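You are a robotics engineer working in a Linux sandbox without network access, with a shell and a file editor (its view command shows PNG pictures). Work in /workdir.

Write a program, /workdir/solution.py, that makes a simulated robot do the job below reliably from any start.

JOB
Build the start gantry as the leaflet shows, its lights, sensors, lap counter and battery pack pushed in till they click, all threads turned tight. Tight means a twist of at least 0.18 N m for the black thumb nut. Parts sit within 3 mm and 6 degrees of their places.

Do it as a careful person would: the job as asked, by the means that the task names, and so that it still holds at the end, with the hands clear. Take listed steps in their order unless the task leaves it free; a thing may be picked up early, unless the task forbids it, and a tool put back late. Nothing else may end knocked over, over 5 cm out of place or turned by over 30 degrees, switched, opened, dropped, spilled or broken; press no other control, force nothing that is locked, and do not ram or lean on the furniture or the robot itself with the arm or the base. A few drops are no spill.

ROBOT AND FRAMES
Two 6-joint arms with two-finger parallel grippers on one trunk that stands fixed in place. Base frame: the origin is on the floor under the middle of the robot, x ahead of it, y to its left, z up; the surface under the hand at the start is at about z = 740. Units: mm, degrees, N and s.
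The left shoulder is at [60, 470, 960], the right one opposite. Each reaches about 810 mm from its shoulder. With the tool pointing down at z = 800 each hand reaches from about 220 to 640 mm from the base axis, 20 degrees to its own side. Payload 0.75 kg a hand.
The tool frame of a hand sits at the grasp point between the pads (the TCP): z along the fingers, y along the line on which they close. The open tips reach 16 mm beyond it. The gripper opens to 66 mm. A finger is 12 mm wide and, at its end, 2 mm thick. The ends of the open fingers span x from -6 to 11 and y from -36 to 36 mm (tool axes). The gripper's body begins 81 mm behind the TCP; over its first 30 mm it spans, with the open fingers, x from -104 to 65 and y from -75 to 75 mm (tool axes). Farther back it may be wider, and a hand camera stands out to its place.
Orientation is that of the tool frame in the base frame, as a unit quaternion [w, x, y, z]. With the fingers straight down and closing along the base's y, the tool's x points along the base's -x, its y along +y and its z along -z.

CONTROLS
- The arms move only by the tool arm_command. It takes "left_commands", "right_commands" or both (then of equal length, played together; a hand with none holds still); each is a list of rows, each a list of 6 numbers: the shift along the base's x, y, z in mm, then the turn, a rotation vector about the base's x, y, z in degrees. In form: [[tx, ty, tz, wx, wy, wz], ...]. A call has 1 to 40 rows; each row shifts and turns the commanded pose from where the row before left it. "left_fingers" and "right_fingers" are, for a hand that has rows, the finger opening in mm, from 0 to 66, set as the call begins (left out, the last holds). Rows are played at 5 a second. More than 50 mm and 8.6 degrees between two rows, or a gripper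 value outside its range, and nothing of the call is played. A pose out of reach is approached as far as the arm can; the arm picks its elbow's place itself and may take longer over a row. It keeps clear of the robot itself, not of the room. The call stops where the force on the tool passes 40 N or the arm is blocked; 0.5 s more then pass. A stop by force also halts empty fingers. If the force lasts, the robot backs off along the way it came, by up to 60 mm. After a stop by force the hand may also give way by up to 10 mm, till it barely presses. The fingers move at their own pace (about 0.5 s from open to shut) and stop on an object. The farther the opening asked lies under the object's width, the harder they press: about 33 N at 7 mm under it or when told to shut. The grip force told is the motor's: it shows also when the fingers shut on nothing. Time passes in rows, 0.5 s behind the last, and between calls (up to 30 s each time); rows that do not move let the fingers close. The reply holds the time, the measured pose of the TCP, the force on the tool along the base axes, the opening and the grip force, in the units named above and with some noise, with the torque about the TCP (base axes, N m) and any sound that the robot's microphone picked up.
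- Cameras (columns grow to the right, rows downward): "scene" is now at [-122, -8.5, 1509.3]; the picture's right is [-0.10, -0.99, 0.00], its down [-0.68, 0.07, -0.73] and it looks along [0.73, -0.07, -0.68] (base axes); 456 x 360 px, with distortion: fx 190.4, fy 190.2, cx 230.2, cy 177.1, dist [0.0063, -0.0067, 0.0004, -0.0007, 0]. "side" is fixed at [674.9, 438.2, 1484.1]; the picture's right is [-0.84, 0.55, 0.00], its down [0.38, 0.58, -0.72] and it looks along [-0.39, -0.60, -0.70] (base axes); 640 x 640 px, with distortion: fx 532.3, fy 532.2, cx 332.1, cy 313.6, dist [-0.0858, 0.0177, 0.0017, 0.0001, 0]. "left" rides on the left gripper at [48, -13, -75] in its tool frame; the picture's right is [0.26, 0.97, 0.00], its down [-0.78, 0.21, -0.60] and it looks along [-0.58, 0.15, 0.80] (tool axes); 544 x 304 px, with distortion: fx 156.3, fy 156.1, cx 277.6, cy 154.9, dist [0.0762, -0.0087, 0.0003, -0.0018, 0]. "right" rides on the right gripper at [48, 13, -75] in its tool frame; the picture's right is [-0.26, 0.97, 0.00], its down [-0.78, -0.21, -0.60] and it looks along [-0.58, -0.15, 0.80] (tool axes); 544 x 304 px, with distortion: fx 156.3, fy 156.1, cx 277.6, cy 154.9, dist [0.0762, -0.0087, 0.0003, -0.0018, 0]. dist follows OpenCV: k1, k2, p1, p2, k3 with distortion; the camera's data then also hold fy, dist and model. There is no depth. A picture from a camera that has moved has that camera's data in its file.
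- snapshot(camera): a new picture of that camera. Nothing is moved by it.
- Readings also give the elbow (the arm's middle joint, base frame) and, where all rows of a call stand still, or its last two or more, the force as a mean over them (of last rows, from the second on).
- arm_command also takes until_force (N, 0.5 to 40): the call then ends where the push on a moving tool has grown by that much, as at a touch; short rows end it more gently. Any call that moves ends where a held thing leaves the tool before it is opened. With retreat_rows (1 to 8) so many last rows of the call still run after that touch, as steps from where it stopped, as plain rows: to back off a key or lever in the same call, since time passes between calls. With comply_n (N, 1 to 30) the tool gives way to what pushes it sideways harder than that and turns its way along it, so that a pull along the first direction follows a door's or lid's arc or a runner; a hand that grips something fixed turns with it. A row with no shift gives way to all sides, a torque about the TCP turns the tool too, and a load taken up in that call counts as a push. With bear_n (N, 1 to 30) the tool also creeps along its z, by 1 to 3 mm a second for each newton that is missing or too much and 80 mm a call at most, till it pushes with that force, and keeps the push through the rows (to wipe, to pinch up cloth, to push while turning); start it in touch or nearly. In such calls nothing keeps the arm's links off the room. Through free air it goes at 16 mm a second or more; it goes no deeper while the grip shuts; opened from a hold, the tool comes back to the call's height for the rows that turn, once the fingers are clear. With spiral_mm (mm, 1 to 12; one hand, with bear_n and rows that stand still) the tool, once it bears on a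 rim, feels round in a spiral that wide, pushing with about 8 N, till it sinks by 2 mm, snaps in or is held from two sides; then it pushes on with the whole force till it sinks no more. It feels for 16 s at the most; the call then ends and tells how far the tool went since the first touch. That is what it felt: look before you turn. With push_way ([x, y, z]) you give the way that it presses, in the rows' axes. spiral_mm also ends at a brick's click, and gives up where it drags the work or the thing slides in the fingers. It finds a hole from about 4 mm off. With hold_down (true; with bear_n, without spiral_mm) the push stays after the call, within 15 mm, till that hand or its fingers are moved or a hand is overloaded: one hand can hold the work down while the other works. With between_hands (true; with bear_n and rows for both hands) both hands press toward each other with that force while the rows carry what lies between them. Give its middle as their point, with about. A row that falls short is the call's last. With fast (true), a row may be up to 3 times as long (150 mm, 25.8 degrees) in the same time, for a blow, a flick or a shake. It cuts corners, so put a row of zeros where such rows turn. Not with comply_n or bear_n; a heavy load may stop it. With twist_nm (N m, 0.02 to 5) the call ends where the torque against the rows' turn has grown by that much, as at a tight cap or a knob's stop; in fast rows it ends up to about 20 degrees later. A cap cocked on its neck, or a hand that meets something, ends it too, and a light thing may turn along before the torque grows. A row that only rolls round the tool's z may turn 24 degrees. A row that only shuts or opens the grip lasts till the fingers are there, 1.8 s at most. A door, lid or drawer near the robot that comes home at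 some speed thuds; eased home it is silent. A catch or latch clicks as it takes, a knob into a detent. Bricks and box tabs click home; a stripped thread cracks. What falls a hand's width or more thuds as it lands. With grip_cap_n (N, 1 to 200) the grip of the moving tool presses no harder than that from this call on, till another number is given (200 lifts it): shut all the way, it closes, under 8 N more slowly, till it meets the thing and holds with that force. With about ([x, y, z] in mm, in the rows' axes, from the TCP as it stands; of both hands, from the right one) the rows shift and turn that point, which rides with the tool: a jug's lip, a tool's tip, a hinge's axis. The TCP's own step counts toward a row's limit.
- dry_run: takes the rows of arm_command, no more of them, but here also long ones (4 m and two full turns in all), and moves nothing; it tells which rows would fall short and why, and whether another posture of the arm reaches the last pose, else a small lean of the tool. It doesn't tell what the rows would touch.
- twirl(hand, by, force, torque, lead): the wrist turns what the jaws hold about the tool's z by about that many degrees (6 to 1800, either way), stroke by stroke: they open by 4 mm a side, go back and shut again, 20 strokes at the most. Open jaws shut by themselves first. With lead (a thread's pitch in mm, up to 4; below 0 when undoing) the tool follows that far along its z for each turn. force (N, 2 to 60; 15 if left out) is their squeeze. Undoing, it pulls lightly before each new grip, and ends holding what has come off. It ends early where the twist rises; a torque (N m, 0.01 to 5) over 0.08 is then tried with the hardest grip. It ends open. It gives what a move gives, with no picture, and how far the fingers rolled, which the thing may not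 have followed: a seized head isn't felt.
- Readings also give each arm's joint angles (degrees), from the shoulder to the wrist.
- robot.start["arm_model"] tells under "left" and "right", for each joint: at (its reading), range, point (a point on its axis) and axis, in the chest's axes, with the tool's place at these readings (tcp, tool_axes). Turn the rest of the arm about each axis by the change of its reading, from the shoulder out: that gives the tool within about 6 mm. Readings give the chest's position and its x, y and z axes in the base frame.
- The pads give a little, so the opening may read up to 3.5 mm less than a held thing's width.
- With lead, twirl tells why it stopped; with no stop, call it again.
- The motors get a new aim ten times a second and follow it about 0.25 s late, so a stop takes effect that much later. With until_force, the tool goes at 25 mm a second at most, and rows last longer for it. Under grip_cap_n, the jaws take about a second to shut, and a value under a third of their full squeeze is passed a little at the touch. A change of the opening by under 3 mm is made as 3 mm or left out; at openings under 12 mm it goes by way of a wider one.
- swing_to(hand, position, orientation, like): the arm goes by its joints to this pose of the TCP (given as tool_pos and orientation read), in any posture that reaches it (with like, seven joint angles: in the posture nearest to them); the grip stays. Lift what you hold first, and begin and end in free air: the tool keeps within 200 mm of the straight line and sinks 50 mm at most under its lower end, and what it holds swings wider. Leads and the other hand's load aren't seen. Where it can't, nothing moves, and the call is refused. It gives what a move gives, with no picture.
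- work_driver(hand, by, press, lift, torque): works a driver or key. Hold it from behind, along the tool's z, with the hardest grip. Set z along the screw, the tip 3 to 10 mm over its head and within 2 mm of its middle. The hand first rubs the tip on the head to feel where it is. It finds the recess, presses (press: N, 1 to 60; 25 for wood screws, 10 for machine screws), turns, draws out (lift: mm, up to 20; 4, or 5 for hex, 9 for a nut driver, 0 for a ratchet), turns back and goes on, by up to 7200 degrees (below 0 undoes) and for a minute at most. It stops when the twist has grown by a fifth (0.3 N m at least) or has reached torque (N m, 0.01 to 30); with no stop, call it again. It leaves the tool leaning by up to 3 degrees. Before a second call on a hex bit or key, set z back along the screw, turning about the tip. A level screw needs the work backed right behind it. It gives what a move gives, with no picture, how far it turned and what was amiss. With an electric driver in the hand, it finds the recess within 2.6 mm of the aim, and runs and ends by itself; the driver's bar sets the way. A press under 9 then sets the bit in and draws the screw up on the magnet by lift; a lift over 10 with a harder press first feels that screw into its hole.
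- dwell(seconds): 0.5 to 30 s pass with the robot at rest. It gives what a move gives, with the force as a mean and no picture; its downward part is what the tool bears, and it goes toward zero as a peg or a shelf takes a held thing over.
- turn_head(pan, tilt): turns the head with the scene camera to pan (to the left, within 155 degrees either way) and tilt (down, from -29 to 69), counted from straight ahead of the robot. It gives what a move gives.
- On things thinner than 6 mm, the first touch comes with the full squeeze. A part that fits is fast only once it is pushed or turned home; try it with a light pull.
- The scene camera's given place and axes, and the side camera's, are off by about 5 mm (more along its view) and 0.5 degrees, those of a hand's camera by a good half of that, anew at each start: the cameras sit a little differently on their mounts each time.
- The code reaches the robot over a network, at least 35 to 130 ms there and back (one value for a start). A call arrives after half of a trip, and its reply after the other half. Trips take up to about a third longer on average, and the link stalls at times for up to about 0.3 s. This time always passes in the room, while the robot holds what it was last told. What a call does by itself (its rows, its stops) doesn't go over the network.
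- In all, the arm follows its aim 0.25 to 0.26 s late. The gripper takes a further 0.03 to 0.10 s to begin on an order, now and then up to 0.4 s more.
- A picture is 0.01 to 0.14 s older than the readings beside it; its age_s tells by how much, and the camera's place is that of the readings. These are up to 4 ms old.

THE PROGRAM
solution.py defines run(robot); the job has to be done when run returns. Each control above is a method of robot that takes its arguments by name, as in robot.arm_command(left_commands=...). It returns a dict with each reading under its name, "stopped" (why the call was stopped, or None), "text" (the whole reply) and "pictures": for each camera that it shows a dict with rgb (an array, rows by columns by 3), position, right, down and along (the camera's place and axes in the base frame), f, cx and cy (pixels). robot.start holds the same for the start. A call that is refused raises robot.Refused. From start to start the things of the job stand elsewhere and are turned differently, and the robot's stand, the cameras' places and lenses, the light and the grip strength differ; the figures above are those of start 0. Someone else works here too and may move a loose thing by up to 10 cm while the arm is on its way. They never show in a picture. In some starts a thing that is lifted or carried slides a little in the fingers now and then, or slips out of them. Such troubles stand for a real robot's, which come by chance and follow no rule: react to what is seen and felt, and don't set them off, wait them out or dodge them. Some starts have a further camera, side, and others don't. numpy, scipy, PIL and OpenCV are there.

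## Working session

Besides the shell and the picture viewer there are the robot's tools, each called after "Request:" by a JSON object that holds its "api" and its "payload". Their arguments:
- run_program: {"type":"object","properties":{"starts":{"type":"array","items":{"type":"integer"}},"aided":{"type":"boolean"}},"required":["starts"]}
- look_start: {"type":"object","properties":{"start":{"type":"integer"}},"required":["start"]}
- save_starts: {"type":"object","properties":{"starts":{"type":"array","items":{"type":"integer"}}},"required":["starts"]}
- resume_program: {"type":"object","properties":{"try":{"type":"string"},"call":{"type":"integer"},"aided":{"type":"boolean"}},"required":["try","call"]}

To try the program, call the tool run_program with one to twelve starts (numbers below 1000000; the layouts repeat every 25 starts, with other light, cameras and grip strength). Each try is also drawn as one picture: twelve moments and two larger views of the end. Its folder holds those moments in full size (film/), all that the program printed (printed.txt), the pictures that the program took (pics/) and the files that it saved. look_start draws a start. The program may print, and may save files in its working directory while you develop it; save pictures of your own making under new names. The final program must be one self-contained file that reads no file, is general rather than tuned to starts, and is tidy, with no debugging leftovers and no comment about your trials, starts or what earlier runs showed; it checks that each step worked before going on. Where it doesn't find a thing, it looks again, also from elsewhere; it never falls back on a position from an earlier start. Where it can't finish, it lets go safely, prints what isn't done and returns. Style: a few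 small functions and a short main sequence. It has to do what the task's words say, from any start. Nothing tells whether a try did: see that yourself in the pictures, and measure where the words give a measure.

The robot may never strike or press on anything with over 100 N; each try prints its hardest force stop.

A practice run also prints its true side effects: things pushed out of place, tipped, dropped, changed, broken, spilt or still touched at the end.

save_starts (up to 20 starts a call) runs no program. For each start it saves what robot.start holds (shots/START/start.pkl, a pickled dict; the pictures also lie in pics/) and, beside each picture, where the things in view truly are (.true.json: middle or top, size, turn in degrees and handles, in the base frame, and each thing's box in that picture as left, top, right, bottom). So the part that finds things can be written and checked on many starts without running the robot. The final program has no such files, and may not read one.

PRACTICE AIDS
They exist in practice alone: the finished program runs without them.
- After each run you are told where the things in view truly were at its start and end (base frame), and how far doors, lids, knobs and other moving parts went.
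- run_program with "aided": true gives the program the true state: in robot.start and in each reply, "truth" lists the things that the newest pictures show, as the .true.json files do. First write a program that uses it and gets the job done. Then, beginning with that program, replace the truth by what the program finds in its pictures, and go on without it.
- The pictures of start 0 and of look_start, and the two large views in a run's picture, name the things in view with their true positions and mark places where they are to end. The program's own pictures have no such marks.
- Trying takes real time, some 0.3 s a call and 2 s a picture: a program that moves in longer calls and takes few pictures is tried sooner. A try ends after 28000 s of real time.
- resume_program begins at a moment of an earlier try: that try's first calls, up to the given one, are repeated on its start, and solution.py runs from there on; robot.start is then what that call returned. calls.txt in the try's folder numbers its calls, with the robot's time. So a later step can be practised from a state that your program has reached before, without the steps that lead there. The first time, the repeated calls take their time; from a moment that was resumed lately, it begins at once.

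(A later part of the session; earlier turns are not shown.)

Request:
{"api": "run_program", "payload": {"starts": [329,335,336,312,313,314,315,316,317,318,319,320]}}

```text
start 329: the program ran to its end; ended at 1866 s after 939 calls; force stops 0; side effects: none; picture: runs/034_start329/film.png
truly, at the start (base frame, mm): gantry beam middle [260.0, -32.0, 748.0], turned -94.0 degrees; gantry post middle [486.0, 139.0, 793.0], turned -89.0 degrees; gantry post middle [540.0, 220.0, 793.0], turned -67.0 degrees; black thumb nut middle [300.0, 253.0, 747.0], turned 134.0 degrees; black thumb nut middle [529.0, 293.0, 747.0], turned -153.0 degrees; lane sensor middle [325.0, -62.0, 750.0], turned 147.0 degrees; lane sensor middle [418.0, -505.0, 750.0], turned -74.0 degrees; red start light middle [263.0, -508.0, 752.0], turned -170.0 degrees; yellow start light middle [456.0, -438.0, 752.0], turned -43.0 degrees; green start light middle [427.0, -305.0, 766.0], turned 27.0 degrees; lap counter middle [244.0, -326.0, 749.0], turned 57.0 degrees; battery pack middle [294.0, -466.0, 749.0], turned -89.0 degrees; leaflet middle [604.0, -294.0, 873.0], turned -89.0 degrees; start line base middle [435.0, -65.0, 753.0], turned -90.0 degrees
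truly, at the end (base frame, mm): gantry beam middle [461.0, -65.0, 834.0], turned -90.0 degrees; gantry post middle [460.0, 85.0, 799.0], turned -91.0 degrees; gantry post middle [460.0, -215.0, 799.0], turned 178.0 degrees; black thumb nut middle [460.0, -215.0, 849.0], turned 97.0 degrees; black thumb nut middle [460.0, 85.0, 849.0], turned -159.0 degrees; lane sensor middle [461.0, -153.0, 839.0], turned 178.0 degrees; lane sensor middle [461.0, 23.0, 839.0], turned -164.0 degrees; red start light middle [461.0, -25.0, 851.0], turned -141.0 degrees; yellow start light middle [461.0, -64.0, 851.0], turned 176.0 degrees; green start light middle [460.0, -105.0, 851.0], turned -42.0 degrees; lap counter middle [403.0, 75.0, 770.0], turned -90.0 degrees; battery pack middle [403.0, -213.0, 770.0], turned 90.0 degrees; leaflet middle [604.0, -294.0, 873.0], turned -89.0 degrees
truly, parts that move: pedal bin lid turns from 0 (shut) to 94 (open) degrees: -0 at the start, -0 to -0 on the way, -0 at the end

start 335: the program ran to its end; ended at 2093 s after 1037 calls; force stops 0; side effects: none; picture: runs/034_start335/film.png
truly, at the start (base frame, mm): gantry beam middle [267.0, -69.0, 748.0], turned -78.0 degrees; gantry post middle [526.0, 142.0, 793.0], turned -131.0 degrees; gantry post middle [330.0, 219.0, 793.0], turned -84.0 degrees; black thumb nut middle [300.0, 133.0, 747.0], turned 50.0 degrees; black thumb nut middle [620.0, 195.0, 747.0], turned 46.0 degrees; lane sensor middle [483.0, -405.0, 750.0], turned -21.0 degrees; lane sensor middle [399.0, -449.0, 750.0], turned 64.0 degrees; red start light middle [270.0, -449.0, 752.0], turned 163.0 degrees; yellow start light middle [350.0, -485.0, 752.0], turned -165.0 degrees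; green start light middle [243.0, -315.0, 752.0], turned -160.0 degrees; lap counter middle [481.0, -331.0, 751.0], turned 151.0 degrees; battery pack middle [476.0, -482.0, 749.0], turned 93.0 degrees; start line base middle [435.0, -65.0, 753.0], turned -90.0 degrees; leaflet middle [626.0, -285.0, 873.0], turned -90.0 degrees
truly, at the end (base frame, mm): gantry beam middle [461.0, -65.0, 834.0], turned -90.0 degrees; gantry post middle [461.0, -215.0, 799.0], turned 179.0 degrees; gantry post middle [460.0, 85.0, 799.0], turned -1.0 degrees; black thumb nut middle [460.0, 85.0, 849.0], turned 174.0 degrees; black thumb nut middle [461.0, -215.0, 849.0], turned 169.0 degrees; lane sensor middle [461.0, -153.0, 839.0], turned 178.0 degrees; lane sensor middle [460.0, 23.0, 839.0], turned -167.0 degrees; red start light middle [461.0, -25.0, 851.0], turned -121.0 degrees; yellow start light middle [461.0, -65.0, 851.0], turned 169.0 degrees; green start light middle [461.0, -105.0, 851.0], turned -157.0 degrees; lap counter middle [402.0, 75.0, 770.0], turned -90.0 degrees; battery pack middle [402.0, -213.0, 771.0], turned 90.0 degrees; leaflet middle [626.0, -285.0, 873.0], turned -90.0 degrees
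truly, parts that move: pedal bin lid turns from 0 (shut) to 94 (open) degrees: -0 at the start, -0 to -0 on the way, -0 at the end
** TROUBLE the battery pack is not where it was  2007.6

start 336: the program ran to its end; ended at 1969 s after 1020 calls; force stops 0; side effects: none; picture: runs/034_start336/film.png
truly, at the start (base frame, mm): gantry beam middle [291.0, -157.0, 748.0], turned -108.0 degrees; gantry post middle [318.0, 93.0, 793.0], turned -117.0 degrees; gantry post middle [321.0, 194.0, 793.0], turned -57.0 degrees; black thumb nut middle [267.0, 176.0, 747.0], turned -117.0 degrees; black thumb nut middle [451.0, 185.0, 747.0], turned 147.0 degrees; lane sensor middle [572.0, -78.0, 750.0], turned -91.0 degrees; lane sensor middle [496.0, -432.0, 750.0], turned 74.0 degrees; red start light middle [316.0, -471.0, 752.0], turned 72.0 degrees; yellow start light middle [255.0, -381.0, 752.0], turned 80.0 degrees; green start light middle [344.0, -518.0, 752.0], turned -54.0 degrees; lap counter middle [485.0, -334.0, 751.0], turned -164.0 degrees; battery pack middle [426.0, -515.0, 749.0], turned -39.0 degrees; start line base middle [435.0, -115.0, 753.0], turned -90.0 degrees; leaflet middle [637.0, -334.0, 873.0], turned -89.0 degrees
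truly, at the end (base frame, mm): gantry beam middle [461.0, -115.0, 834.0], turned -90.0 degrees; gantry post middle [460.0, -265.0, 799.0], turned -91.0 degrees; gantry post middle [460.0, 35.0, 799.0], turned -1.0 degrees; black thumb nut middle [460.0, -265.0, 849.0], turned 120.0 degrees; black thumb nut middle [460.0, 35.0, 849.0], turned -10.0 degrees; lane sensor middle [461.0, -203.0, 839.0], turned -167.0 degrees; lane sensor middle [461.0, -27.0, 839.0], turned -159.0 degrees; red start light middle [461.0, -75.0, 851.0], turned 168.0 degrees; yellow start light middle [461.0, -115.0, 851.0], turned 168.0 degrees; green start light middle [461.0, -155.0, 851.0], turned -168.0 degrees; lap counter middle [402.0, 25.0, 770.0], turned -90.0 degrees; battery pack middle [403.0, -263.0, 770.0], turned 89.0 degrees; leaflet middle [637.0, -334.0, 873.0], turned -89.0 degrees
truly, parts that move: pedal bin lid turns from 0 (shut) to 94 (open) degrees: -0 at the start, -0 to -0 on the way, -0 at the end

start 312: the program ran to its end; ended at 1940 s after 982 calls; force stops 0; side effects: none; picture: runs/034_start312/film.png
truly, at the start (base frame, mm): gantry beam middle [319.0, -95.0, 748.0], turned -99.0 degrees; gantry post middle [333.0, 189.0, 793.0], turned -75.0 degrees; gantry post middle [484.0, 201.0, 793.0], turned -82.0 degrees; black thumb nut middle [395.0, 221.0, 747.0], turned -108.0 degrees; black thumb nut middle [445.0, 273.0, 747.0], turned -27.0 degrees; lane sensor middle [291.0, 107.0, 750.0], turned 164.0 degrees; lane sensor middle [385.0, -489.0, 750.0], turned -137.0 degrees; red start light middle [269.0, -411.0, 752.0], turned 157.0 degrees; yellow start light middle [439.0, -479.0, 752.0], turned 87.0 degrees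; green start light middle [277.0, -308.0, 752.0], turned 73.0 degrees; lap counter middle [405.0, -336.0, 766.0], turned -90.0 degrees; battery pack middle [486.0, -309.0, 749.0], turned 33.0 degrees; start line base middle [435.0, -65.0, 753.0], turned -90.0 degrees; leaflet middle [626.0, -285.0, 873.0], turned -90.0 degrees
truly, at the end (base frame, mm): gantry beam middle [461.0, -64.0, 834.0], turned -90.0 degrees; gantry post middle [461.0, -215.0, 799.0], turned 0.0 degrees; gantry post middle [460.0, 85.0, 799.0], turned -90.0 degrees; black thumb nut middle [461.0, -215.0, 849.0], turned 51.0 degrees; black thumb nut middle [460.0, 85.0, 849.0], turned -163.0 degrees; lane sensor middle [461.0, 24.0, 839.0], turned -178.0 degrees; lane sensor middle [461.0, -152.0, 839.0], turned -180.0 degrees; red start light middle [461.0, -24.0, 851.0], turned -153.0 degrees; yellow start light middle [461.0, -64.0, 851.0], turned 176.0 degrees; green start light middle [461.0, -104.0, 851.0], turned -167.0 degrees; lap counter middle [403.0, 75.0, 770.0], turned -90.0 degrees; battery pack middle [403.0, -213.0, 770.0], turned 90.0 degrees; leaflet middle [626.0, -285.0, 873.0], turned -90.0 degrees
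truly, parts that move: pedal bin lid turns from 0 (shut) to 94 (open) degrees: -0 at the start, -0 to -0 on the way, -0 at the end

start 313: the program ran to its end; ended at 1833 s after 920 calls; force stops 0; side effects: none; picture: runs/034_start313/film.png
truly, at the start (base frame, mm): gantry beam middle [268.0, -1.0, 748.0], turned 93.0 degrees; gantry post middle [373.0, 149.0, 793.0], turned -89.0 degrees; gantry post middle [531.0, 275.0, 793.0], turned -54.0 degrees; black thumb nut middle [357.0, 231.0, 747.0], turned 26.0 degrees; black thumb nut middle [489.0, 172.0, 747.0], turned -120.0 degrees; lane sensor middle [481.0, -376.0, 750.0], turned 32.0 degrees; lane sensor middle [496.0, -296.0, 750.0], turned 29.0 degrees; red start light middle [464.0, -449.0, 752.0], turned -17.0 degrees; yellow start light middle [388.0, -449.0, 752.0], turned -33.0 degrees; green start light middle [409.0, -292.0, 766.0], turned -106.0 degrees; lap counter middle [249.0, -418.0, 749.0], turned 84.0 degrees; battery pack middle [262.0, -224.0, 749.0], turned -4.0 degrees; leaflet middle [632.0, -293.0, 873.0], turned -91.0 degrees; start line base middle [435.0, -65.0, 753.0], turned -90.0 degrees
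truly, at the end (base frame, mm): gantry beam middle [461.0, -65.0, 834.0], turned -90.0 degrees; gantry post middle [460.0, 85.0, 799.0], turned -91.0 degrees; gantry post middle [460.0, -215.0, 799.0], turned -91.0 degrees; black thumb nut middle [460.0, -215.0, 849.0], turned -118.0 degrees; black thumb nut middle [460.0, 85.0, 849.0], turned -145.0 degrees; lane sensor middle [460.0, 23.0, 839.0], turned -169.0 degrees; lane sensor middle [461.0, -153.0, 839.0], turned 179.0 degrees; red start light middle [461.0, -25.0, 851.0], turned -166.0 degrees; yellow start light middle [461.0, -65.0, 851.0], turned -167.0 degrees; green start light middle [461.0, -105.0, 851.0], turned 10.0 degrees; lap counter middle [403.0, 75.0, 770.0], turned -90.0 degrees; battery pack middle [403.0, -213.0, 770.0], turned 90.0 degrees; leaflet middle [632.0, -293.0, 873.0], turned -91.0 degrees
truly, parts that move: pedal bin lid turns from 0 (shut) to 94 (open) degrees: -0 at the start, -0 to -0 on the way, -0 at the end

start 314: the program ran to its end; ended at 2128 s after 1072 calls; force stops 0; side effects: none; picture: runs/034_start314/film.png
truly, at the start (base frame, mm): gantry beam middle [342.0, -20.0, 748.0], turned -96.0 degrees; gantry post middle [597.0, 137.0, 793.0], turned -118.0 degrees; gantry post middle [498.0, 264.0, 793.0], turned -101.0 degrees; black thumb nut middle [298.0, 226.0, 747.0], turned 133.0 degrees; black thumb nut middle [489.0, 146.0, 747.0], turned 6.0 degrees; lane sensor middle [319.0, -412.0, 750.0], turned -20.0 degrees; lane sensor middle [492.0, -473.0, 750.0], turned 142.0 degrees; red start light middle [464.0, -263.0, 752.0], turned 93.0 degrees; yellow start light middle [522.0, -321.0, 752.0], turned 1.0 degrees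; green start light middle [309.0, -328.0, 752.0], turned 118.0 degrees; lap counter middle [297.0, -256.0, 749.0], turned -170.0 degrees; battery pack middle [424.0, -478.0, 749.0], turned 7.0 degrees; start line base middle [485.0, -65.0, 753.0], turned -90.0 degrees; leaflet middle [668.0, -272.0, 873.0], turned -90.0 degrees
truly, at the end (base frame, mm): gantry beam middle [511.0, -66.0, 834.0], turned -90.0 degrees; gantry post middle [510.0, -215.0, 799.0], turned -2.0 degrees; gantry post middle [510.0, 85.0, 799.0], turned -1.0 degrees; black thumb nut middle [510.0, -215.0, 849.0], turned -87.0 degrees; black thumb nut middle [510.0, 85.0, 849.0], turned 11.0 degrees; lane sensor middle [511.0, -154.0, 839.0], turned 128.0 degrees; lane sensor middle [511.0, 22.0, 839.0], turned -165.0 degrees; red start light middle [511.0, -26.0, 851.0], turned 124.0 degrees; yellow start light middle [511.0, -66.0, 851.0], turned 167.0 degrees; green start light middle [511.0, -106.0, 851.0], turned 167.0 degrees; lap counter middle [452.0, 75.0, 770.0], turned -89.0 degrees; battery pack middle [452.0, -213.0, 770.0], turned 90.0 degrees
truly, parts that move: pedal bin lid turns from 0 (shut) to 94 (open) degrees: -0 at the start, -0 to -0 on the way, -0 at the end
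** TROUBLE the lap counter is not where it was  1865.9

start 315: the program ran to its end; ended at 1932 s after 959 calls; force stops 0; side effects: none; picture: runs/034_start315/film.png
truly, at the start (base frame, mm): gantry beam middle [309.0, -46.0, 748.0], turned -88.0 degrees; gantry post middle [528.0, 166.0, 793.0], turned -125.0 degrees; gantry post middle [352.0, 173.0, 793.0], turned -103.0 degrees; black thumb nut middle [401.0, 161.0, 747.0], turned 39.0 degrees; black thumb nut middle [286.0, 187.0, 747.0], turned -6.0 degrees; lane sensor middle [426.0, -541.0, 750.0], turned -151.0 degrees; lane sensor middle [250.0, 19.0, 750.0], turned -107.0 degrees; red start light middle [379.0, -433.0, 752.0], turned -118.0 degrees; yellow start light middle [402.0, -488.0, 752.0], turned 2.0 degrees; green start light middle [491.0, -452.0, 752.0], turned -104.0 degrees; lap counter middle [469.0, -375.0, 752.0], turned 137.0 degrees; battery pack middle [244.0, -288.0, 749.0], turned -50.0 degrees; leaflet middle [632.0, -289.0, 873.0], turned -90.0 degrees; start line base middle [435.0, -65.0, 753.0], turned -90.0 degrees
truly, at the end (base frame, mm): gantry beam middle [460.0, -65.0, 834.0], turned -90.0 degrees; gantry post middle [460.0, -215.0, 799.0], turned 89.0 degrees; gantry post middle [460.0, 85.0, 799.0], turned -1.0 degrees; black thumb nut middle [460.0, -215.0, 849.0], turned -107.0 degrees; black thumb nut middle [460.0, 85.0, 849.0], turned 112.0 degrees; lane sensor middle [461.0, -153.0, 839.0], turned 152.0 degrees; lane sensor middle [460.0, 23.0, 839.0], turned 167.0 degrees; red start light middle [460.0, -25.0, 851.0], turned -121.0 degrees; yellow start light middle [461.0, -65.0, 851.0], turned -150.0 degrees; green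 start light middle [461.0, -105.0, 851.0], turned -175.0 degrees; lap counter middle [403.0, 75.0, 770.0], turned -90.0 degrees; battery pack middle [402.0, -213.0, 770.0], turned 89.0 degrees; leaflet middle [632.0, -289.0, 873.0], turned -90.0 degrees

start 316: the program ran to its end; ended at 2246 s after 1114 calls; force stops 0; side effects: none; picture: runs/034_start316/film.png
truly, at the start (base frame, mm): gantry beam middle [328.0, 33.0, 748.0], turned -96.0 degrees; gantry post middle [546.0, 197.0, 793.0], turned -58.0 degrees; gantry post middle [417.0, 269.0, 793.0], turned -93.0 degrees; black thumb nut middle [582.0, 149.0, 747.0], turned -92.0 degrees; black thumb nut middle [335.0, 245.0, 747.0], turned -179.0 degrees; lane sensor middle [255.0, -151.0, 750.0], turned 17.0 degrees; lane sensor middle [265.0, -270.0, 750.0], turned 48.0 degrees; red start light middle [425.0, -450.0, 752.0], turned -35.0 degrees; yellow start light middle [444.0, -357.0, 756.0], turned -41.0 degrees; green start light middle [375.0, -369.0, 773.0], turned -125.0 degrees; lap counter middle [469.0, -284.0, 752.0], turned -158.0 degrees; battery pack middle [492.0, -380.0, 749.0], turned 169.0 degrees; leaflet middle [626.0, -285.0, 873.0], turned -90.0 degrees; start line base middle [435.0, -65.0, 753.0], turned -90.0 degrees
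truly, at the end (base frame, mm): gantry beam middle [460.0, -65.0, 834.0], turned -90.0 degrees; gantry post middle [461.0, -214.0, 799.0], turned -91.0 degrees; gantry post middle [460.0, 85.0, 799.0], turned -91.0 degrees; black thumb nut middle [461.0, -214.0, 849.0], turned 26.0 degrees; black thumb nut middle [460.0, 85.0, 849.0], turned 145.0 degrees; lane sensor middle [461.0, -153.0, 839.0], turned -101.0 degrees; lane sensor middle [460.0, 23.0, 839.0], turned -150.0 degrees; red start light middle [460.0, -25.0, 851.0], turned 168.0 degrees; yellow start light middle [460.0, -65.0, 851.0], turned -176.0 degrees; green start light middle [460.0, -104.0, 851.0], turned 112.0 degrees; lap counter middle [403.0, 75.0, 770.0], turned -90.0 degrees; battery pack middle [403.0, -213.0, 770.0], turned 90.0 degrees; leaflet middle [626.0, -285.0, 873.0], turned -90.0 degrees
truly, parts that move: pedal bin lid turns from 0 (shut) to 94 (open) degrees: -0 at the start, -0 to -0 on the way, -0 at the end
** nut trouble rt.sort.name} does not go in')
<run_path>.Trouble: the thumb nut does not g 1173.3
** TROUBLE the thumb nut does not go in  1173.3
** TROUBLE the lane sensor is not where it was  1583.5
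** TROUBLE the lap counter is not where it was  1976.6

start 317: the program ran to its end; ended at 2037 s after 983 calls; force stops 0; side effects: none; picture: runs/034_start317/film.png
truly, at the start (base frame, mm): gantry beam middle [294.0, -26.0, 748.0], turned 86.0 degrees; gantry post middle [493.0, 143.0, 793.0], turned -64.0 degrees; gantry post middle [536.0, 251.0, 793.0], turned -57.0 degrees; black thumb nut middle [429.0, 199.0, 747.0], turned -14.0 degrees; black thumb nut middle [379.0, 262.0, 747.0], turned 45.0 degrees; lane sensor middle [254.0, -466.0, 750.0], turned -13.0 degrees; lane sensor middle [385.0, -505.0, 750.0], turned 89.0 degrees; red start light middle [502.0, -355.0, 752.0], turned 165.0 degrees; yellow start light middle [310.0, -234.0, 752.0], turned -92.0 degrees; green start light middle [232.0, -405.0, 752.0], turned 152.0 degrees; lap counter middle [251.0, -308.0, 749.0], turned -91.0 degrees; battery pack middle [481.0, -270.0, 749.0], turned -133.0 degrees; start line base middle [435.0, -65.0, 753.0], turned -90.0 degrees; leaflet middle [635.0, -307.0, 873.0], turned -89.0 degrees
truly, at the end (base frame, mm): gantry beam middle [461.0, -65.0, 834.0], turned -90.0 degrees; gantry post middle [460.0, -215.0, 799.0], turned -91.0 degrees; gantry post middle [461.0, 85.0, 799.0], turned -1.0 degrees; black thumb nut middle [461.0, 85.0, 849.0], turned 112.0 degrees; black thumb nut middle [460.0, -215.0, 849.0], turned -131.0 degrees; lane sensor middle [461.0, -153.0, 839.0], turned -170.0 degrees; lane sensor middle [461.0, 23.0, 839.0], turned -168.0 degrees; red start light middle [461.0, -25.0, 851.0], turned -66.0 degrees; yellow start light middle [461.0, -65.0, 851.0], turned 171.0 degrees; green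 start light middle [461.0, -105.0, 851.0], turned 141.0 degrees; lap counter middle [403.0, 75.0, 770.0], turned -90.0 degrees; battery pack middle [402.0, -213.0, 770.0], turned 89.0 degrees; leaflet middle [635.0, -307.0, 873.0], turned -89.0 degrees
truly, parts that move: pedal bin lid turns from 0 (shut) to 94 (open) degrees: -0 at the start, -0 to -0 on the way, -0 at the end
** not home 3.42 281.8
** TROUBLE the thumb nut is not where it was  515.4

start 318: the program ran to its end; ended at 1941 s after 987 calls; force stops 0; side effects: none; picture: runs/034_start318/film.png
truly, at the start (base frame, mm): gantry beam middle [343.0, -59.0, 748.0], turned -90.0 degrees; gantry post middle [295.0, 47.0, 793.0], turned -119.0 degrees; gantry post middle [401.0, 182.0, 793.0], turned -103.0 degrees; black thumb nut middle [584.0, 148.0, 747.0], turned -108.0 degrees; black thumb nut middle [475.0, 268.0, 747.0], turned 168.0 degrees; lane sensor middle [249.0, -452.0, 750.0], turned -110.0 degrees; lane sensor middle [455.0, -441.0, 750.0], turned 107.0 degrees; red start light middle [281.0, -326.0, 752.0], turned 175.0 degrees; yellow start light middle [402.0, -481.0, 752.0], turned -94.0 degrees; green start light middle [373.0, -429.0, 752.0], turned -119.0 degrees; lap counter middle [481.0, -333.0, 751.0], turned -49.0 degrees; battery pack middle [267.0, -202.0, 749.0], turned 129.0 degrees; start line base middle [435.0, -65.0, 753.0], turned -90.0 degrees; leaflet middle [629.0, -255.0, 873.0], turned -90.0 degrees
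truly, at the end (base frame, mm): gantry beam middle [461.0, -65.0, 834.0], turned -90.0 degrees; gantry post middle [461.0, -215.0, 799.0], turned 89.0 degrees; gantry post middle [461.0, 85.0, 799.0], turned -1.0 degrees; black thumb nut middle [461.0, -215.0, 849.0], turned 156.0 degrees; black thumb nut middle [461.0, 85.0, 849.0], turned 62.0 degrees; lane sensor middle [461.0, -153.0, 839.0], turned 176.0 degrees; lane sensor middle [460.0, 23.0, 839.0], turned -162.0 degrees; red start light middle [461.0, -25.0, 851.0], turned -169.0 degrees; yellow start light middle [461.0, -65.0, 851.0], turned -157.0 degrees; green start light middle [461.0, -105.0, 851.0], turned -127.0 degrees; lap counter middle [403.0, 75.0, 770.0], turned -90.0 degrees; battery pack middle [402.0, -213.0, 770.0], turned 90.0 degrees; leaflet middle [629.0, -255.0, 873.0], turned -90.0 degrees
truly, parts that move: pedal bin lid turns from 0 (shut) to 94 (open) degrees: -0 at the start, -0 to -0 on the way, -0 at the end
** TROUBLE the green light is not where it was  1527.0
** TROUBLE the lap counter is not where it was  1711.5
** not home 8.77 1835.1
** not home 8.58 1850.1

start 319: the program ran to its end; ended at 2305 s after 1220 calls; force stops 0; side effects: none; picture: runs/034_start319/film.png
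truly, at the start (base frame, mm): gantry beam middle [433.0, -27.0, 748.0], turned 91.0 degrees; gantry post middle [524.0, 158.0, 793.0], turned -95.0 degrees; gantry post middle [647.0, 226.0, 793.0], turned -67.0 degrees; black thumb nut middle [470.0, 323.0, 747.0], turned 67.0 degrees; black thumb nut middle [369.0, 28.0, 747.0], turned -148.0 degrees; lane sensor middle [332.0, -35.0, 750.0], turned 174.0 degrees; lane sensor middle [343.0, -79.0, 750.0], turned 19.0 degrees; red start light middle [589.0, -419.0, 752.0], turned -110.0 degrees; yellow start light middle [538.0, -261.0, 752.0], turned 75.0 degrees; green start light middle [474.0, -426.0, 752.0], turned -69.0 degrees; lap counter middle [432.0, -491.0, 749.0], turned -96.0 degrees; battery pack middle [350.0, -238.0, 749.0], turned 103.0 degrees; start line base middle [535.0, -65.0, 753.0], turned -90.0 degrees
truly, at the end (base frame, mm): gantry beam middle [561.0, -65.0, 834.0], turned -90.0 degrees; gantry post middle [561.0, 85.0, 799.0], turned -1.0 degrees; gantry post middle [561.0, -215.0, 799.0], turned 88.0 degrees; black thumb nut middle [561.0, -215.0, 849.0], turned 117.0 degrees; black thumb nut middle [561.0, 85.0, 849.0], turned -111.0 degrees; lane sensor middle [560.0, 23.0, 839.0], turned -163.0 degrees; lane sensor middle [561.0, -153.0, 839.0], turned -178.0 degrees; red start light middle [561.0, -25.0, 851.0], turned -109.0 degrees; yellow start light middle [561.0, -65.0, 851.0], turned -58.0 degrees; green start light middle [561.0, -105.0, 851.0], turned -179.0 degrees; lap counter middle [503.0, 75.0, 770.0], turned -90.0 degrees; battery pack middle [503.0, -213.0, 770.0], turned 90.0 degrees
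truly, parts that move: pedal bin lid turns from 0 (shut) to 94 (open) degrees: -0 at the start, -0 to -0 on the way, -0 at the end

start 320: the program ran to its end; ended at 2122 s after 1095 calls; force stops 0; side effects: none; picture: runs/034_start320/film.png
truly, at the start (base frame, mm): gantry beam middle [327.0, -112.0, 748.0], turned -78.0 degrees; gantry post middle [469.0, 125.0, 793.0], turned -100.0 degrees; gantry post middle [540.0, 101.0, 793.0], turned -108.0 degrees; black thumb nut middle [560.0, 268.0, 747.0], turned 87.0 degrees; black thumb nut middle [438.0, 173.0, 747.0], turned 139.0 degrees; lane sensor middle [389.0, -513.0, 750.0], turned -95.0 degrees; lane sensor middle [461.0, -436.0, 754.0], turned 102.0 degrees; red start light middle [506.0, -499.0, 752.0], turned -77.0 degrees; yellow start light middle [460.0, -307.0, 752.0], turned 115.0 degrees; green start light middle [534.0, -357.0, 752.0], turned -89.0 degrees; lap counter middle [308.0, -361.0, 749.0], turned 69.0 degrees; battery pack middle [536.0, -406.0, 749.0], turned -39.0 degrees; start line base middle [485.0, -115.0, 753.0], turned -90.0 degrees; leaflet middle [685.0, -328.0, 873.0], turned -90.0 degrees
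truly, at the end (base frame, mm): gantry beam middle [511.0, -115.0, 834.0], turned -90.0 degrees; gantry post middle [510.0, 35.0, 799.0], turned -1.0 degrees; gantry post middle [510.0, -265.0, 799.0], turned 179.0 degrees; black thumb nut middle [510.0, 35.0, 849.0], turned 151.0 degrees; black thumb nut middle [510.0, -265.0, 849.0], turned 84.0 degrees; lane sensor middle [511.0, -27.0, 839.0], turned -178.0 degrees; lane sensor middle [511.0, -203.0, 839.0], turned 150.0 degrees; red start light middle [511.0, -75.0, 851.0], turned -72.0 degrees; yellow start light middle [511.0, -115.0, 851.0], turned -165.0 degrees; green start light middle [511.0, -155.0, 851.0], turned 168.0 degrees; lap counter middle [452.0, 25.0, 770.0], turned -90.0 degrees; battery pack middle [453.0, -263.0, 771.0], turned 89.0 degrees
truly, parts that move: pedal bin lid turns from 0 (shut) to 94 (open) degrees: -0 at the start, -0 to -0 on the way, -0 at the end
** TROUBLE the thumb nut is not where it was  1087.3
** TROUBLE the yellow light is not where it was  1749.9
```

```bash
cd /workdir/runs; for r in 034_*; do echo $r snaps $(grep -c "heard.*snap" $r/notes.txt) other: $(grep "heard" $r/notes.txt | grep -v snap | sort | uniq -c | tr '\n' ' ') steps: $(grep -B0 -A0 "  step" $r/notes.txt | awk '$2>0.28{printf "%s ",$2}') ; done; cat /workdir/dev/seg.sh; /workdir/dev/seg.sh 034_start316 5 | cut -c1-170 | head -150
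```

```text
034_start312 snaps 7 other: steps: 0.31 0.35 0.36
034_start313 snaps 7 other: steps: 0.30 0.33 0.33 0.40
034_start314 snaps 7 other: steps: 0.44 0.32 0.35 0.30
034_start315 snaps 7 other: steps: 0.34 0.29 0.33 0.36
034_start316 snaps 7 other: steps: 0.32 0.32 0.33 0.36
034_start317 snaps 7 other: steps: 0.33 0.37 0.30 0.36
034_start318 snaps 7 other: steps: 0.30 0.35 0.31 0.33
034_start319 snaps 7 other: steps: 0.32 0.34 0.30 0.36
034_start320 snaps 7 other: steps: 0.30 0.29 0.34 0.43
034_start329 snaps 7 other: steps: 0.33 0.32 0.29 0.33
034_start335 snaps 7 other: steps: 0.29 0.33 0.35 0.43
034_start336 snaps 7 other: steps: 0.32 0.30 0.33
#!/bin/bash
# seg.sh RUN k : the notes of step k (between checkpoints k-1 and k)
awk -v k=$2 '/^CHECKPOINT/{n=$2+1; if($2==k) print; next} (n+0)==k' /workdir/runs/$1/notes.txt
plan thumb nut 6.07 left 26 [313.0, -42.0, 740.0]
 # 67 call 470 t 944.90
pick thumb nut left lean 30.01 0.85 1.33 [-0.5, -0.6, -0.1, -0.1, 0.1, 0.9]
    settle [-0.1, -0.7, -0.3, 0.2, 0.2, -0.1]
    settle [0.6, 0.7, -0.2, -0.0, -0.1, 0.0]
  miss [1.5, 0.4, 1.1, -0.1, -0.4, 0.2]
  miss [1.9, -0.1, 1.4, -0.2, -0.4, 0.3]
  width 24.80 26
plan thumb nut 4.21 left 25.80 [313.0, -42.0, 740.0]
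 # 68 call 483 t 981.70
  grip [0.81, 0.72] [0.2, 0.2, 0.0, 0.0, -0.1, -0.1]
    settle [-0.5, -0.9, 0.7, -0.2, -0.0, -0.3]
  down [-0.1, -0.1, -0.2, -0.2, -0.2, -0.3]
plan thumb nut 1.19 right 26 None
 # 69 call 494 t 1005.20
pick thumb nut right lean 0.09 0.86 1.30 [-0.3, -1.6, -0.6, -0.0, -0.1, 0.7]
    settle [0.9, 2.5, 0.9, 0.3, -0.0, -0.1]
    settle [-0.3, 0.7, -0.6, 0.2, 0.1, -0.2]
  miss [0.3, -0.6, -0.4, -0.0, -0.1, 0.2]
  miss [0.7, -0.3, -0.4, 0.1, -0.2, 0.2]
  width 24.80 26
plan thumb nut 0.25 right 25.80 None
 # 70 call 507 t 1038.60
  grip [0.81, 0.74] [0.2, -0.0, 0.3, 0.1, 0.1, -0.1]
  gantry 0.95 [0.1, -0.0, 1.6, -0.2, -1.0, -0.1]
    then 0.97 [0.0, 0.1, -0.2, 0.0, 0.0, 0.0]
  aim [-0.2, 1.0, 26.8] 26.89 [0.3, 0.8, 0.3] [-0.3, 0.1, -1.6]
    settle [0.1, 1.1, 0.5, 0.2, 0.0, -0.1]
    settle [0.9, -0.1, 0.6, 0.2, 0.1, -0.2]
 # 71 call 512 t 1047.50
  grip [0.6, 0.52] [0.0, -0.0, -0.3, -0.0, -0.4, -0.0]
  gantry 0.91 [1.2, -0.6, 1.5, -0.2, -0.2, 0.0]
    then 0.93 [0.3, 0.1, -0.1, 0.0, -0.0, 0.2]
  aim [-0.7, -0.6, -1.1] -1.00 [0.7, 0.4, -0.3] [2.2, 0.9, 9.6]
  depth 4.50
    settle [0.1, -0.1, 0.4, -0.2, -0.0, -0.1]
 # 72 call 515 t 1052.00
  grip [0.73, 0.71] [-0.1, 0.1, 0.3, 0.0, 0.3, -0.0]
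  gantry 0.93 [-0.6, -0.2, 1.4, -0.2, -0.5, -0.2]
    then 0.92 [0.4, 0.0, -0.0, 0.0, -0.0, 0.2]
  aim [-3.6, 1.1, 2.6] 2.74 [0.2, -0.8, -0.1] [1.9, 1.3, 6.0]
    settle [-1.5, -0.1, 0.5, -0.1, 0.1, 0.1]
    settle [0.2, -1.8, 0.6, -0.0, -0.1, 0.2]
    settle [0.5, 0.8, 0.7, -0.0, -0.0, 0.2]
  probe [2.0, 0.6, 5.8, 0.3, -0.4, -0.3] [1.7, -0.2, 12.7]
  wiggled [2.7, 1.0, 5.6, 0.3, -0.6, -0.3] [3.5, 1.4, 14.8]
 # 73 call 522 t 1067.30
  grip [0.63, 0.56] [0.0, -0.1, -0.2, -0.0, -0.9, -0.0]
  gantry 0.90 [0.6, 0.1, 1.8, -0.3, -0.0, -0.2]
    then 0.93 [0.8, 0.1, -0.0, 0.0, -0.0, 0.4]
  aim [-0.8, 1.1, -1.4] -1.36 [0.4, -0.3, -0.6] [2.9, 1.5, 13.0]
    settle [-1.0, 0.7, -0.5, 0.1, 0.1, -0.2]
    settle [0.7, 0.1, 0.6, 0.1, -0.2, -0.1]
 # 74 call 526 t 1074.30
  grip [0.71, 0.63] [0.0, 0.0, 0.2, 0.0, 0.3, -0.0]
  gantry 0.95 [-3.1, -0.1, 1.8, -0.3, -1.0, -0.4]
    then 0.93 [0.0, -0.0, -0.0, 0.0, 0.0, 0.0]
  aim [0.1, 0.2, 2.4] 2.55 [-0.1, 0.8, 0.5] [-0.9, 0.3, 1.9]
    settle [-0.8, -0.6, 0.8, 0.2, -0.1, -0.1]
    settle [-0.2, -0.2, 0.2, 0.1, 0.0, 0.2]
  probe [2.1, 0.2, 5.3, 0.3, -0.7, -0.4] [2.6, 1.2, 11.7]
  wiggled [3.8, 0.4, 5.2, 0.5, -0.8, -0.5] [2.7, 1.4, 12.1]
 # 75 call 532 t 1087.70
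  grip [0.66, 0.6] [-0.0, -0.1, -0.3, -0.0, -1.2, -0.0]
  gantry 0.92 [1.9, -0.0, 1.7, -0.3, -0.3, -0.0]
    then 0.93 [0.6, 0.0, -0.0, 0.0, -0.0, 0.3]
  aim [-0.7, 1.0, -1.3] -1.27 [0.3, -0.4, -0.8] [2.1, 1.2, 13.2]
    settle [0.0, 0.7, 0.6, 0.0, 0.1, 0.2]
 # 76 call 535 t 1092.50
  grip [0.73, 0.63] [0.1, 0.1, 0.1, 0.0, 0.4, -0.0]
  gantry 0.94 [-1.3, -0.0, 1.6, -0.2, -0.5, -0.3]
    then 0.93 [0.3, 0.0, -0.0, 0.0, 0.0, 0.2]
  aim [0.3, -0.3, 2.7] 2.77 [0.0, -0.2, 0.0] [0.8, 1.5, 3.9]
    settle [0.0, 0.6, -0.1, -0.0, -0.1, -0.0]
    settle [-1.3, -0.4, 0.5, 0.1, 0.1, -0.1]
    settle [0.0, 1.0, 1.4, 0.1, -0.1, 0.1]
  probe [2.5, 1.2, 5.8, 0.3, -0.6, -0.4] [2.2, 1.3, 14.3]
  wiggled [4.3, 1.2, 5.9, 0.5, -0.8, -0.5] [2.2, 0.8, 12.8]
 # 77 call 542 t 1108.10
  grip [0.57, 0.49] [-0.4, -0.1, 0.0, -0.0, -0.9, -0.0]
  gantry 0.80 [2.0, 0.2, 2.8, -0.4, 0.7, -0.2]
    then 0.94 [1.7, 0.2, -0.1, 0.0, -0.0, 0.8]
  aim [-0.4, 1.3, -2.2] -2.00 [0.6, -1.1, -1.1] [-0.3, 0.0, 11.3]
    settle [-0.8, -0.0, 0.3, 0.1, 0.0, -0.0]
    settle [-1.2, -0.3, -0.7, 0.0, 0.1, -0.0]
 # 78 call 546 t 1115.70
  grip [0.79, 0.7] [0.2, 0.1, -0.0, 0.1, 0.2, -0.0]
  gantry 0.94 [-4.0, -0.3, 1.4, -0.2, -0.5, -0.8]
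    then 0.93 [0.4, 0.0, -0.0, 0.0, 0.0, 0.2]
  aim [1.2, 0.8, 5.1] 5.27 [-0.2, 0.9, 0.7] [1.4, 1.9, 2.6]
    settle [-0.9, 1.3, 0.5, 0.3, -0.2, 0.1]
    settle [0.0, -0.2, -0.7, 0.1, -0.0, 0.0]
  probe [2.7, 0.6, 5.7, 0.3, -0.5, -0.3] [2.7, 0.7, 12.3]
  wiggled [3.4, 0.0, 5.4, 0.6, -0.9, -0.5] [3.2, 2.0, 13.3]
 # 79 call 552 t 1129.60
  grip [0.63, 0.55] [-0.2, -0.0, -0.1, 0.0, -0.3, -0.0]
  gantry 0.91 [0.5, -0.2, 1.4, -0.2, -0.2, -0.2]
    then 0.93 [0.6, 0.0, -0.0, 0.0, -0.0, 0.3]
  aim [-1.4, 0.6, -1.3] -1.18 [0.6, -1.0, -0.5] [0.3, -0.6, 11.5]
    settle [-0.4, 0.2, 0.7, 0.1, 0.1, 0.1]
 # 80 call 555 t 1134.90
  grip [0.7, 0.64] [0.1, 0.0, 0.1, 0.0, 0.2, -0.0]
  gantry 0.95 [-1.3, 0.1, 1.7, -0.2, -0.5, -0.3]
    then 0.93 [0.4, 0.0, 0.0, 0.0, 0.0, 0.2]
  aim [-0.8, 1.4, 2.1] 2.15 [-0.1, 0.0, 0.1] [1.0, 0.2, 2.8]
    settle [-0.5, 0.8, -0.2, -0.0, 0.0, -0.1]
    settle [-1.3, -0.1, 1.2, -0.1, 0.3, 0.1]
    settle [-0.8, -0.5, 1.2, -0.0, 0.1, 0.1]
  probe [2.8, -0.2, 4.7, 0.2, -0.6, -0.4] [0.3, 0.3, 8.6]
  wiggled [3.4, -0.8, 4.4, 0.4, -0.6, -0.6] [2.6, 1.3, 12.7]
 # 81 call 562 t 1151.20
  grip [0.6, 0.52] [-0.6, -0.1, -1.0, -0.1, -1.0, 0.0]
  gantry 0.88 [0.9, 0.3, 2.1, -0.4, 0.2, -0.1]
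    then 0.94 [1.0, 0.1, -0.1, 0.0, -0.0, 0.5]
  aim [-1.3, 0.7, -2.1] -2.00 [0.4, -0.2, -0.9] [2.8, 0.3, 12.7]
    settle [-0.3, 0.5, 1.5, -0.1, 0.0, 0.1]
 # 82 call 565 t 1156.50
  grip [0.75, 0.66] [0.4, 0.1, -0.4, 0.0, 0.5, 0.0]
  gantry 0.95 [-2.5, -0.2, 1.4, -0.2, -0.5, -0.5]
    then 0.95 [0.3, 0.1, -0.0, 0.0, 0.0, 0.1]
  aim [0.8, -1.5, 3.0] 3.02 [-0.0, 0.1, 0.3] [0.3, -0.7, 6.1]
    settle [-0.6, 0.5, 0.8, 0.3, -0.4, -0.1]
    settle [-0.2, -0.7, 0.3, 0.1, 0.1, -0.0]
  probe [2.1, 1.5, 5.8, 0.3, -0.4, -0.1] [-0.7, -0.4, 11.3]
  wiggled [3.5, 1.5, 5.5, 0.6, -0.8, -0.3] [1.5, -0.5, 12.1]
 # 83 call 571 t 1170.20
  grip [0.56, 0.56] [-2.6, -0.6, 0.1, -0.1, 18.4, 0.0]
  gantry 0.91 [1.0, 0.0, 1.7, -0.3, -0.1, -0.1]
    then 0.95 [0.9, 0.1, -0.0, 0.0, -0.0, 0.4]
  aim [-0.3, 0.9, -2.1] 0.56 [2.9, -19.5, -0.7] [0.5, -0.1, 11.6]
** nut trouble rt.sort.name} does not go in')
<run_path>.Trouble: the thumb nut does not go in
 [-4.2, 0.9, 8.9]
** TROUBLE the thumb nut does not go in 
plan thumb nut 0.59 right 25.30 None
 # 84 call 577 t 1180.20
  grip [0.82, 0.75] [3.0, 0.5, -1.5, 0.0, -8.5, -0.1]
  gantry 0.95 [-2.1, -0.3, 1.4, -0.3, -0.5, -0.3]
    then 0.96 [0.3, 0.1, 0.0, 0.0, 0.0, 0.1]
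  aim [7.7, -1.5, 25.3] 26.50 [-1.2, 8.8, 0.2] [-2.7, -2.9, -1.3]
    settle [0.4, 1.4, -0.9, 0.4, -0.4, -0.0]
    settle [-1.1, -1.0, -0.5, -0.2, 0.3, -0.1]
 # 85 call 582 t 1189.70
  grip [0.64, 0.56] [-0.6, 0.0, -0.2, -0.0, -3.2, -0.0]
  gantry 0.92 [0.4, -0.3, 1.8, -0.3, -0.3, -0.2]
    then 0.95 [0.4, 0.1, -0.0, 0.0, 0.0, 0.2]
  aim [2.6, -2.4, 3.0] 3.31 [0.7, 2.2, 0.1] [3.2, 1.6, 15.9]
  depth 0.19
    settle [0.6, -0.4, 1.0, 0.0, 0.1, 0.1]
 # 86 call 585 t 1194.70
```

View /workdir/runs/034_start316/film.png

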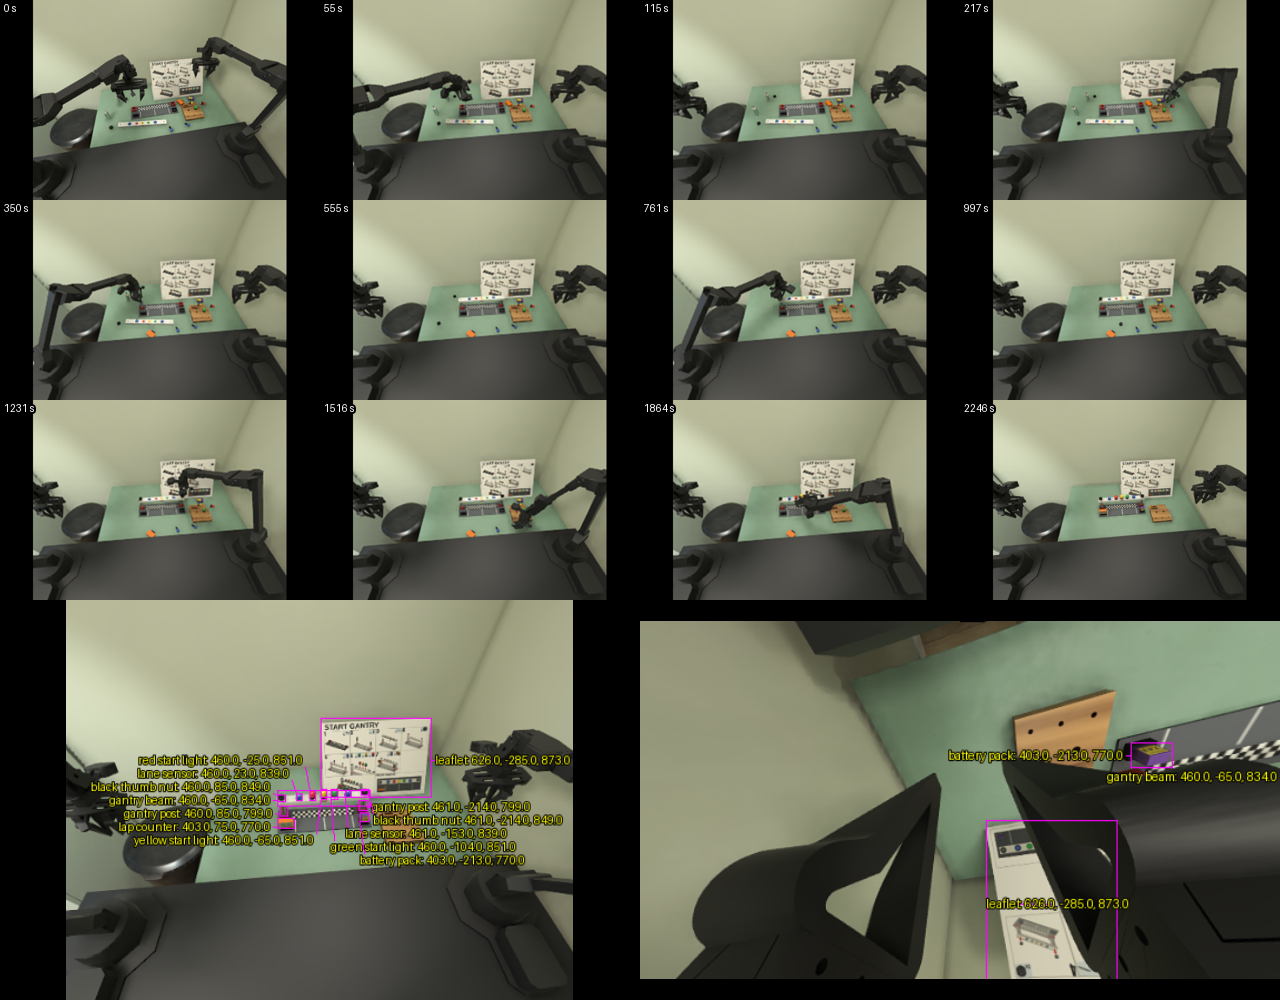

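```bash
cd /workdir/runs; grep -h -B1 "^  depth" 03[34]_*/notes.txt | grep -v "^--" | paste - - | awk '{print $2,$3,$4,$NF}' | column -c 200; grep -n -B22 -A40 "not home 8.77" 034_start318/notes.txt | cut -c1-150
```

```text
734-    settle [-1.2, -0.1, 0.1, 0.1, 0.3, 0.0]
735- # 115 call 925 t 1813.90
736-  grip [0.88, 0.8] [0.0, 0.0, -0.1, -0.0, 0.0, -0.0]
737-  gantry 0.75 [-0.0, 0.1, -0.1, 0.0, -0.1, 0.0]
738-    then 0.84 [0.0, 0.0, -0.0, -0.0, 0.0, -0.0]
739-  aim [1.1, 0.1, 14.2] 14.18 [0.0, -0.2, -0.1] [0.0, -0.3, 3.1]
740-    settle [-0.5, 1.2, -1.1, 0.0, 0.2, 0.1]
741-    settle [-0.4, 0.1, 0.2, -0.1, 0.1, 0.2]
742-  probe [-0.0, -1.0, 4.5, -0.3, -0.1, 0.3] [-1.6, 2.6, 6.7]
743-  wiggled [1.2, -0.3, 3.7, -0.2, 0.3, -0.2] [2.0, -1.3, 11.9]
744- # 116 call 931 t 1826.60
745-  grip [0.87, 0.79] [0.0, 0.0, -0.1, 0.1, 0.0, 0.0]
746-  gantry 0.79 [0.2, -0.2, -0.4, -0.0, -0.1, -0.0]
747-    then 0.86 [0.0, 0.0, -0.0, -0.0, -0.0, 0.0]
748-  aim [0.7, -0.3, 8.0] 8.16 [-0.3, 0.4, -0.2] [2.0, -1.3, 12.0]
749-  feed -2.00 [1.0, -0.1, 10.0, -0.4, 0.3, -0.1] [-2.5, 4.7, 19.9]
750-  wiggled [1.1, -0.4, 10.0, -0.2, 0.1, -0.3] [-2.7, 3.7, 20.1]
751- # 117 call 936 t 1835.10
752-  grip [0.86, 0.79] [0.1, 0.0, -0.1, 0.1, 0.0, 0.1]
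753-  gantry 0.77 [-0.1, -0.1, -0.4, -0.0, -0.1, 0.0]
754-    then 0.85 [0.0, -0.0, -0.0, -0.0, -0.0, 0.0]
755-  aim [0.9, -0.8, 8.6] 8.77 [-0.4, 0.3, -0.3] [2.4, -2.0, 0.0]
756:** not home 8.77
757-  feed 3.89 [1.0, -0.4, 4.5, -0.3, 0.0, 0.4] [-1.5, 4.3, 7.9]
758-  wiggled [1.3, -0.5, 4.4, -0.2, 0.2, -0.4] [-1.8, 2.7, 13.2]
759-  feed -2.00 [1.5, -0.6, 10.2, -0.2, 0.1, -0.3] [-2.9, 5.8, 19.7]
760-  wiggled [1.6, -0.5, 10.2, -0.2, 0.1, -0.4] [-2.2, 3.6, 18.9]
761- # 118 call 944 t 1850.10
762-  grip [0.86, 0.8] [-0.0, -0.0, 0.0, 0.0, 0.1, 0.0]
763-  gantry 0.77 [0.1, -0.0, -0.4, 0.0, -0.1, -0.1]
764-    then 0.84 [0.0, -0.0, -0.0, -0.0, -0.0, 0.0]
765-  aim [1.1, -0.7, 8.4] 8.58 [-0.4, 0.4, -0.3] [0.8, -0.5, -0.6]
766-** not home 8.58
767-  feed 3.79 [0.5, 0.1, 1.8, -0.4, -0.0, 0.4] [1.3, 0.3, 3.4]
768-  feed -2.00 [0.6, 0.1, 4.2, -0.3, -0.0, 0.3] [-0.9, 1.9, 7.5]
769-  wiggled [1.0, -0.2, 3.7, -0.1, 0.2, -0.2] [1.5, -0.4, 12.6]
770-  push 6 [0.9, -0.1, 1.5, -0.2, 0.1, 0.0] [2.3, -1.1, 16.5]
771-      || heard: snap
772-  push 11 [0.6, 0.3, 0.7, -0.2, 0.1, 0.0] [-2.4, 3.8, 21.0]
773-CHECKPOINT 11 call 953 t 1865.80 cpu 190
774-plan battery pack 6.91 right 26.50 None
775- # 119 call 960 t 1881.50
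776-pick battery pack right lean 29.93 0.84 1.18 [-0.8, 0.1, 0.0, 0.1, 0.1, 0.1]
777-    settle [-0.8, 1.0, -0.7, -0.0, -0.1, -0.0]
778-    settle [-0.0, -0.8, -0.5, 0.1, 0.2, 0.2]
779-  miss [1.5, 0.2, -0.3, 0.2, 0.1, 0.1]
780-  miss [2.4, 1.2, 1.0, 0.3, -0.2, -0.1]
781-  width 25.20 26.50
782-plan battery pack 5.39 right 26.20 None
783- # 120 call 972 t 1910.10
784-  grip [0.81, 0.77] [-0.7, 0.1, 1.3, 0.0, 0.6, 0.0]
785-  gantry 0.87 [-0.9, 0.3, -0.9, 0.2, 0.3, 0.1]
786-    then 0.94 [0.1, -0.0, -0.0, -0.0, 0.0, 0.1]
787-  aim [0.3, -1.2, 41.1] 41.27 [-0.3, 0.5, -0.4] [0.5, -0.5, -1.2]
788-    settle [-0.1, 1.1, 0.5, 0.4, -0.1, 0.2]
789-    settle [0.2, -0.5, -0.9, -0.3, -0.1, 0.1]
790- # 121 call 976 t 1916.70
791-  grip [0.77, 0.69] [-0.0, 0.0, -0.0, 0.0, 0.4, 0.1]
792-  gantry 0.91 [0.0, -0.3, -0.9, 0.1, 0.2, 0.0]
793-    then 0.96 [0.1, 0.0, -0.1, -0.0, -0.0, -0.0]
794-  aim [-0.6, 1.2, 20.9] 21.04 [0.4, 0.7, -0.2] [-2.6, -4.0, 3.2]
795-    settle [0.0, 0.1, 1.0, 0.1, -0.0, -0.2]
796-  probe [-0.0, -0.3, 1.5, -0.1, -0.2, 0.1] [-3.2, -3.7, 6.0]bash: column: command not found
```

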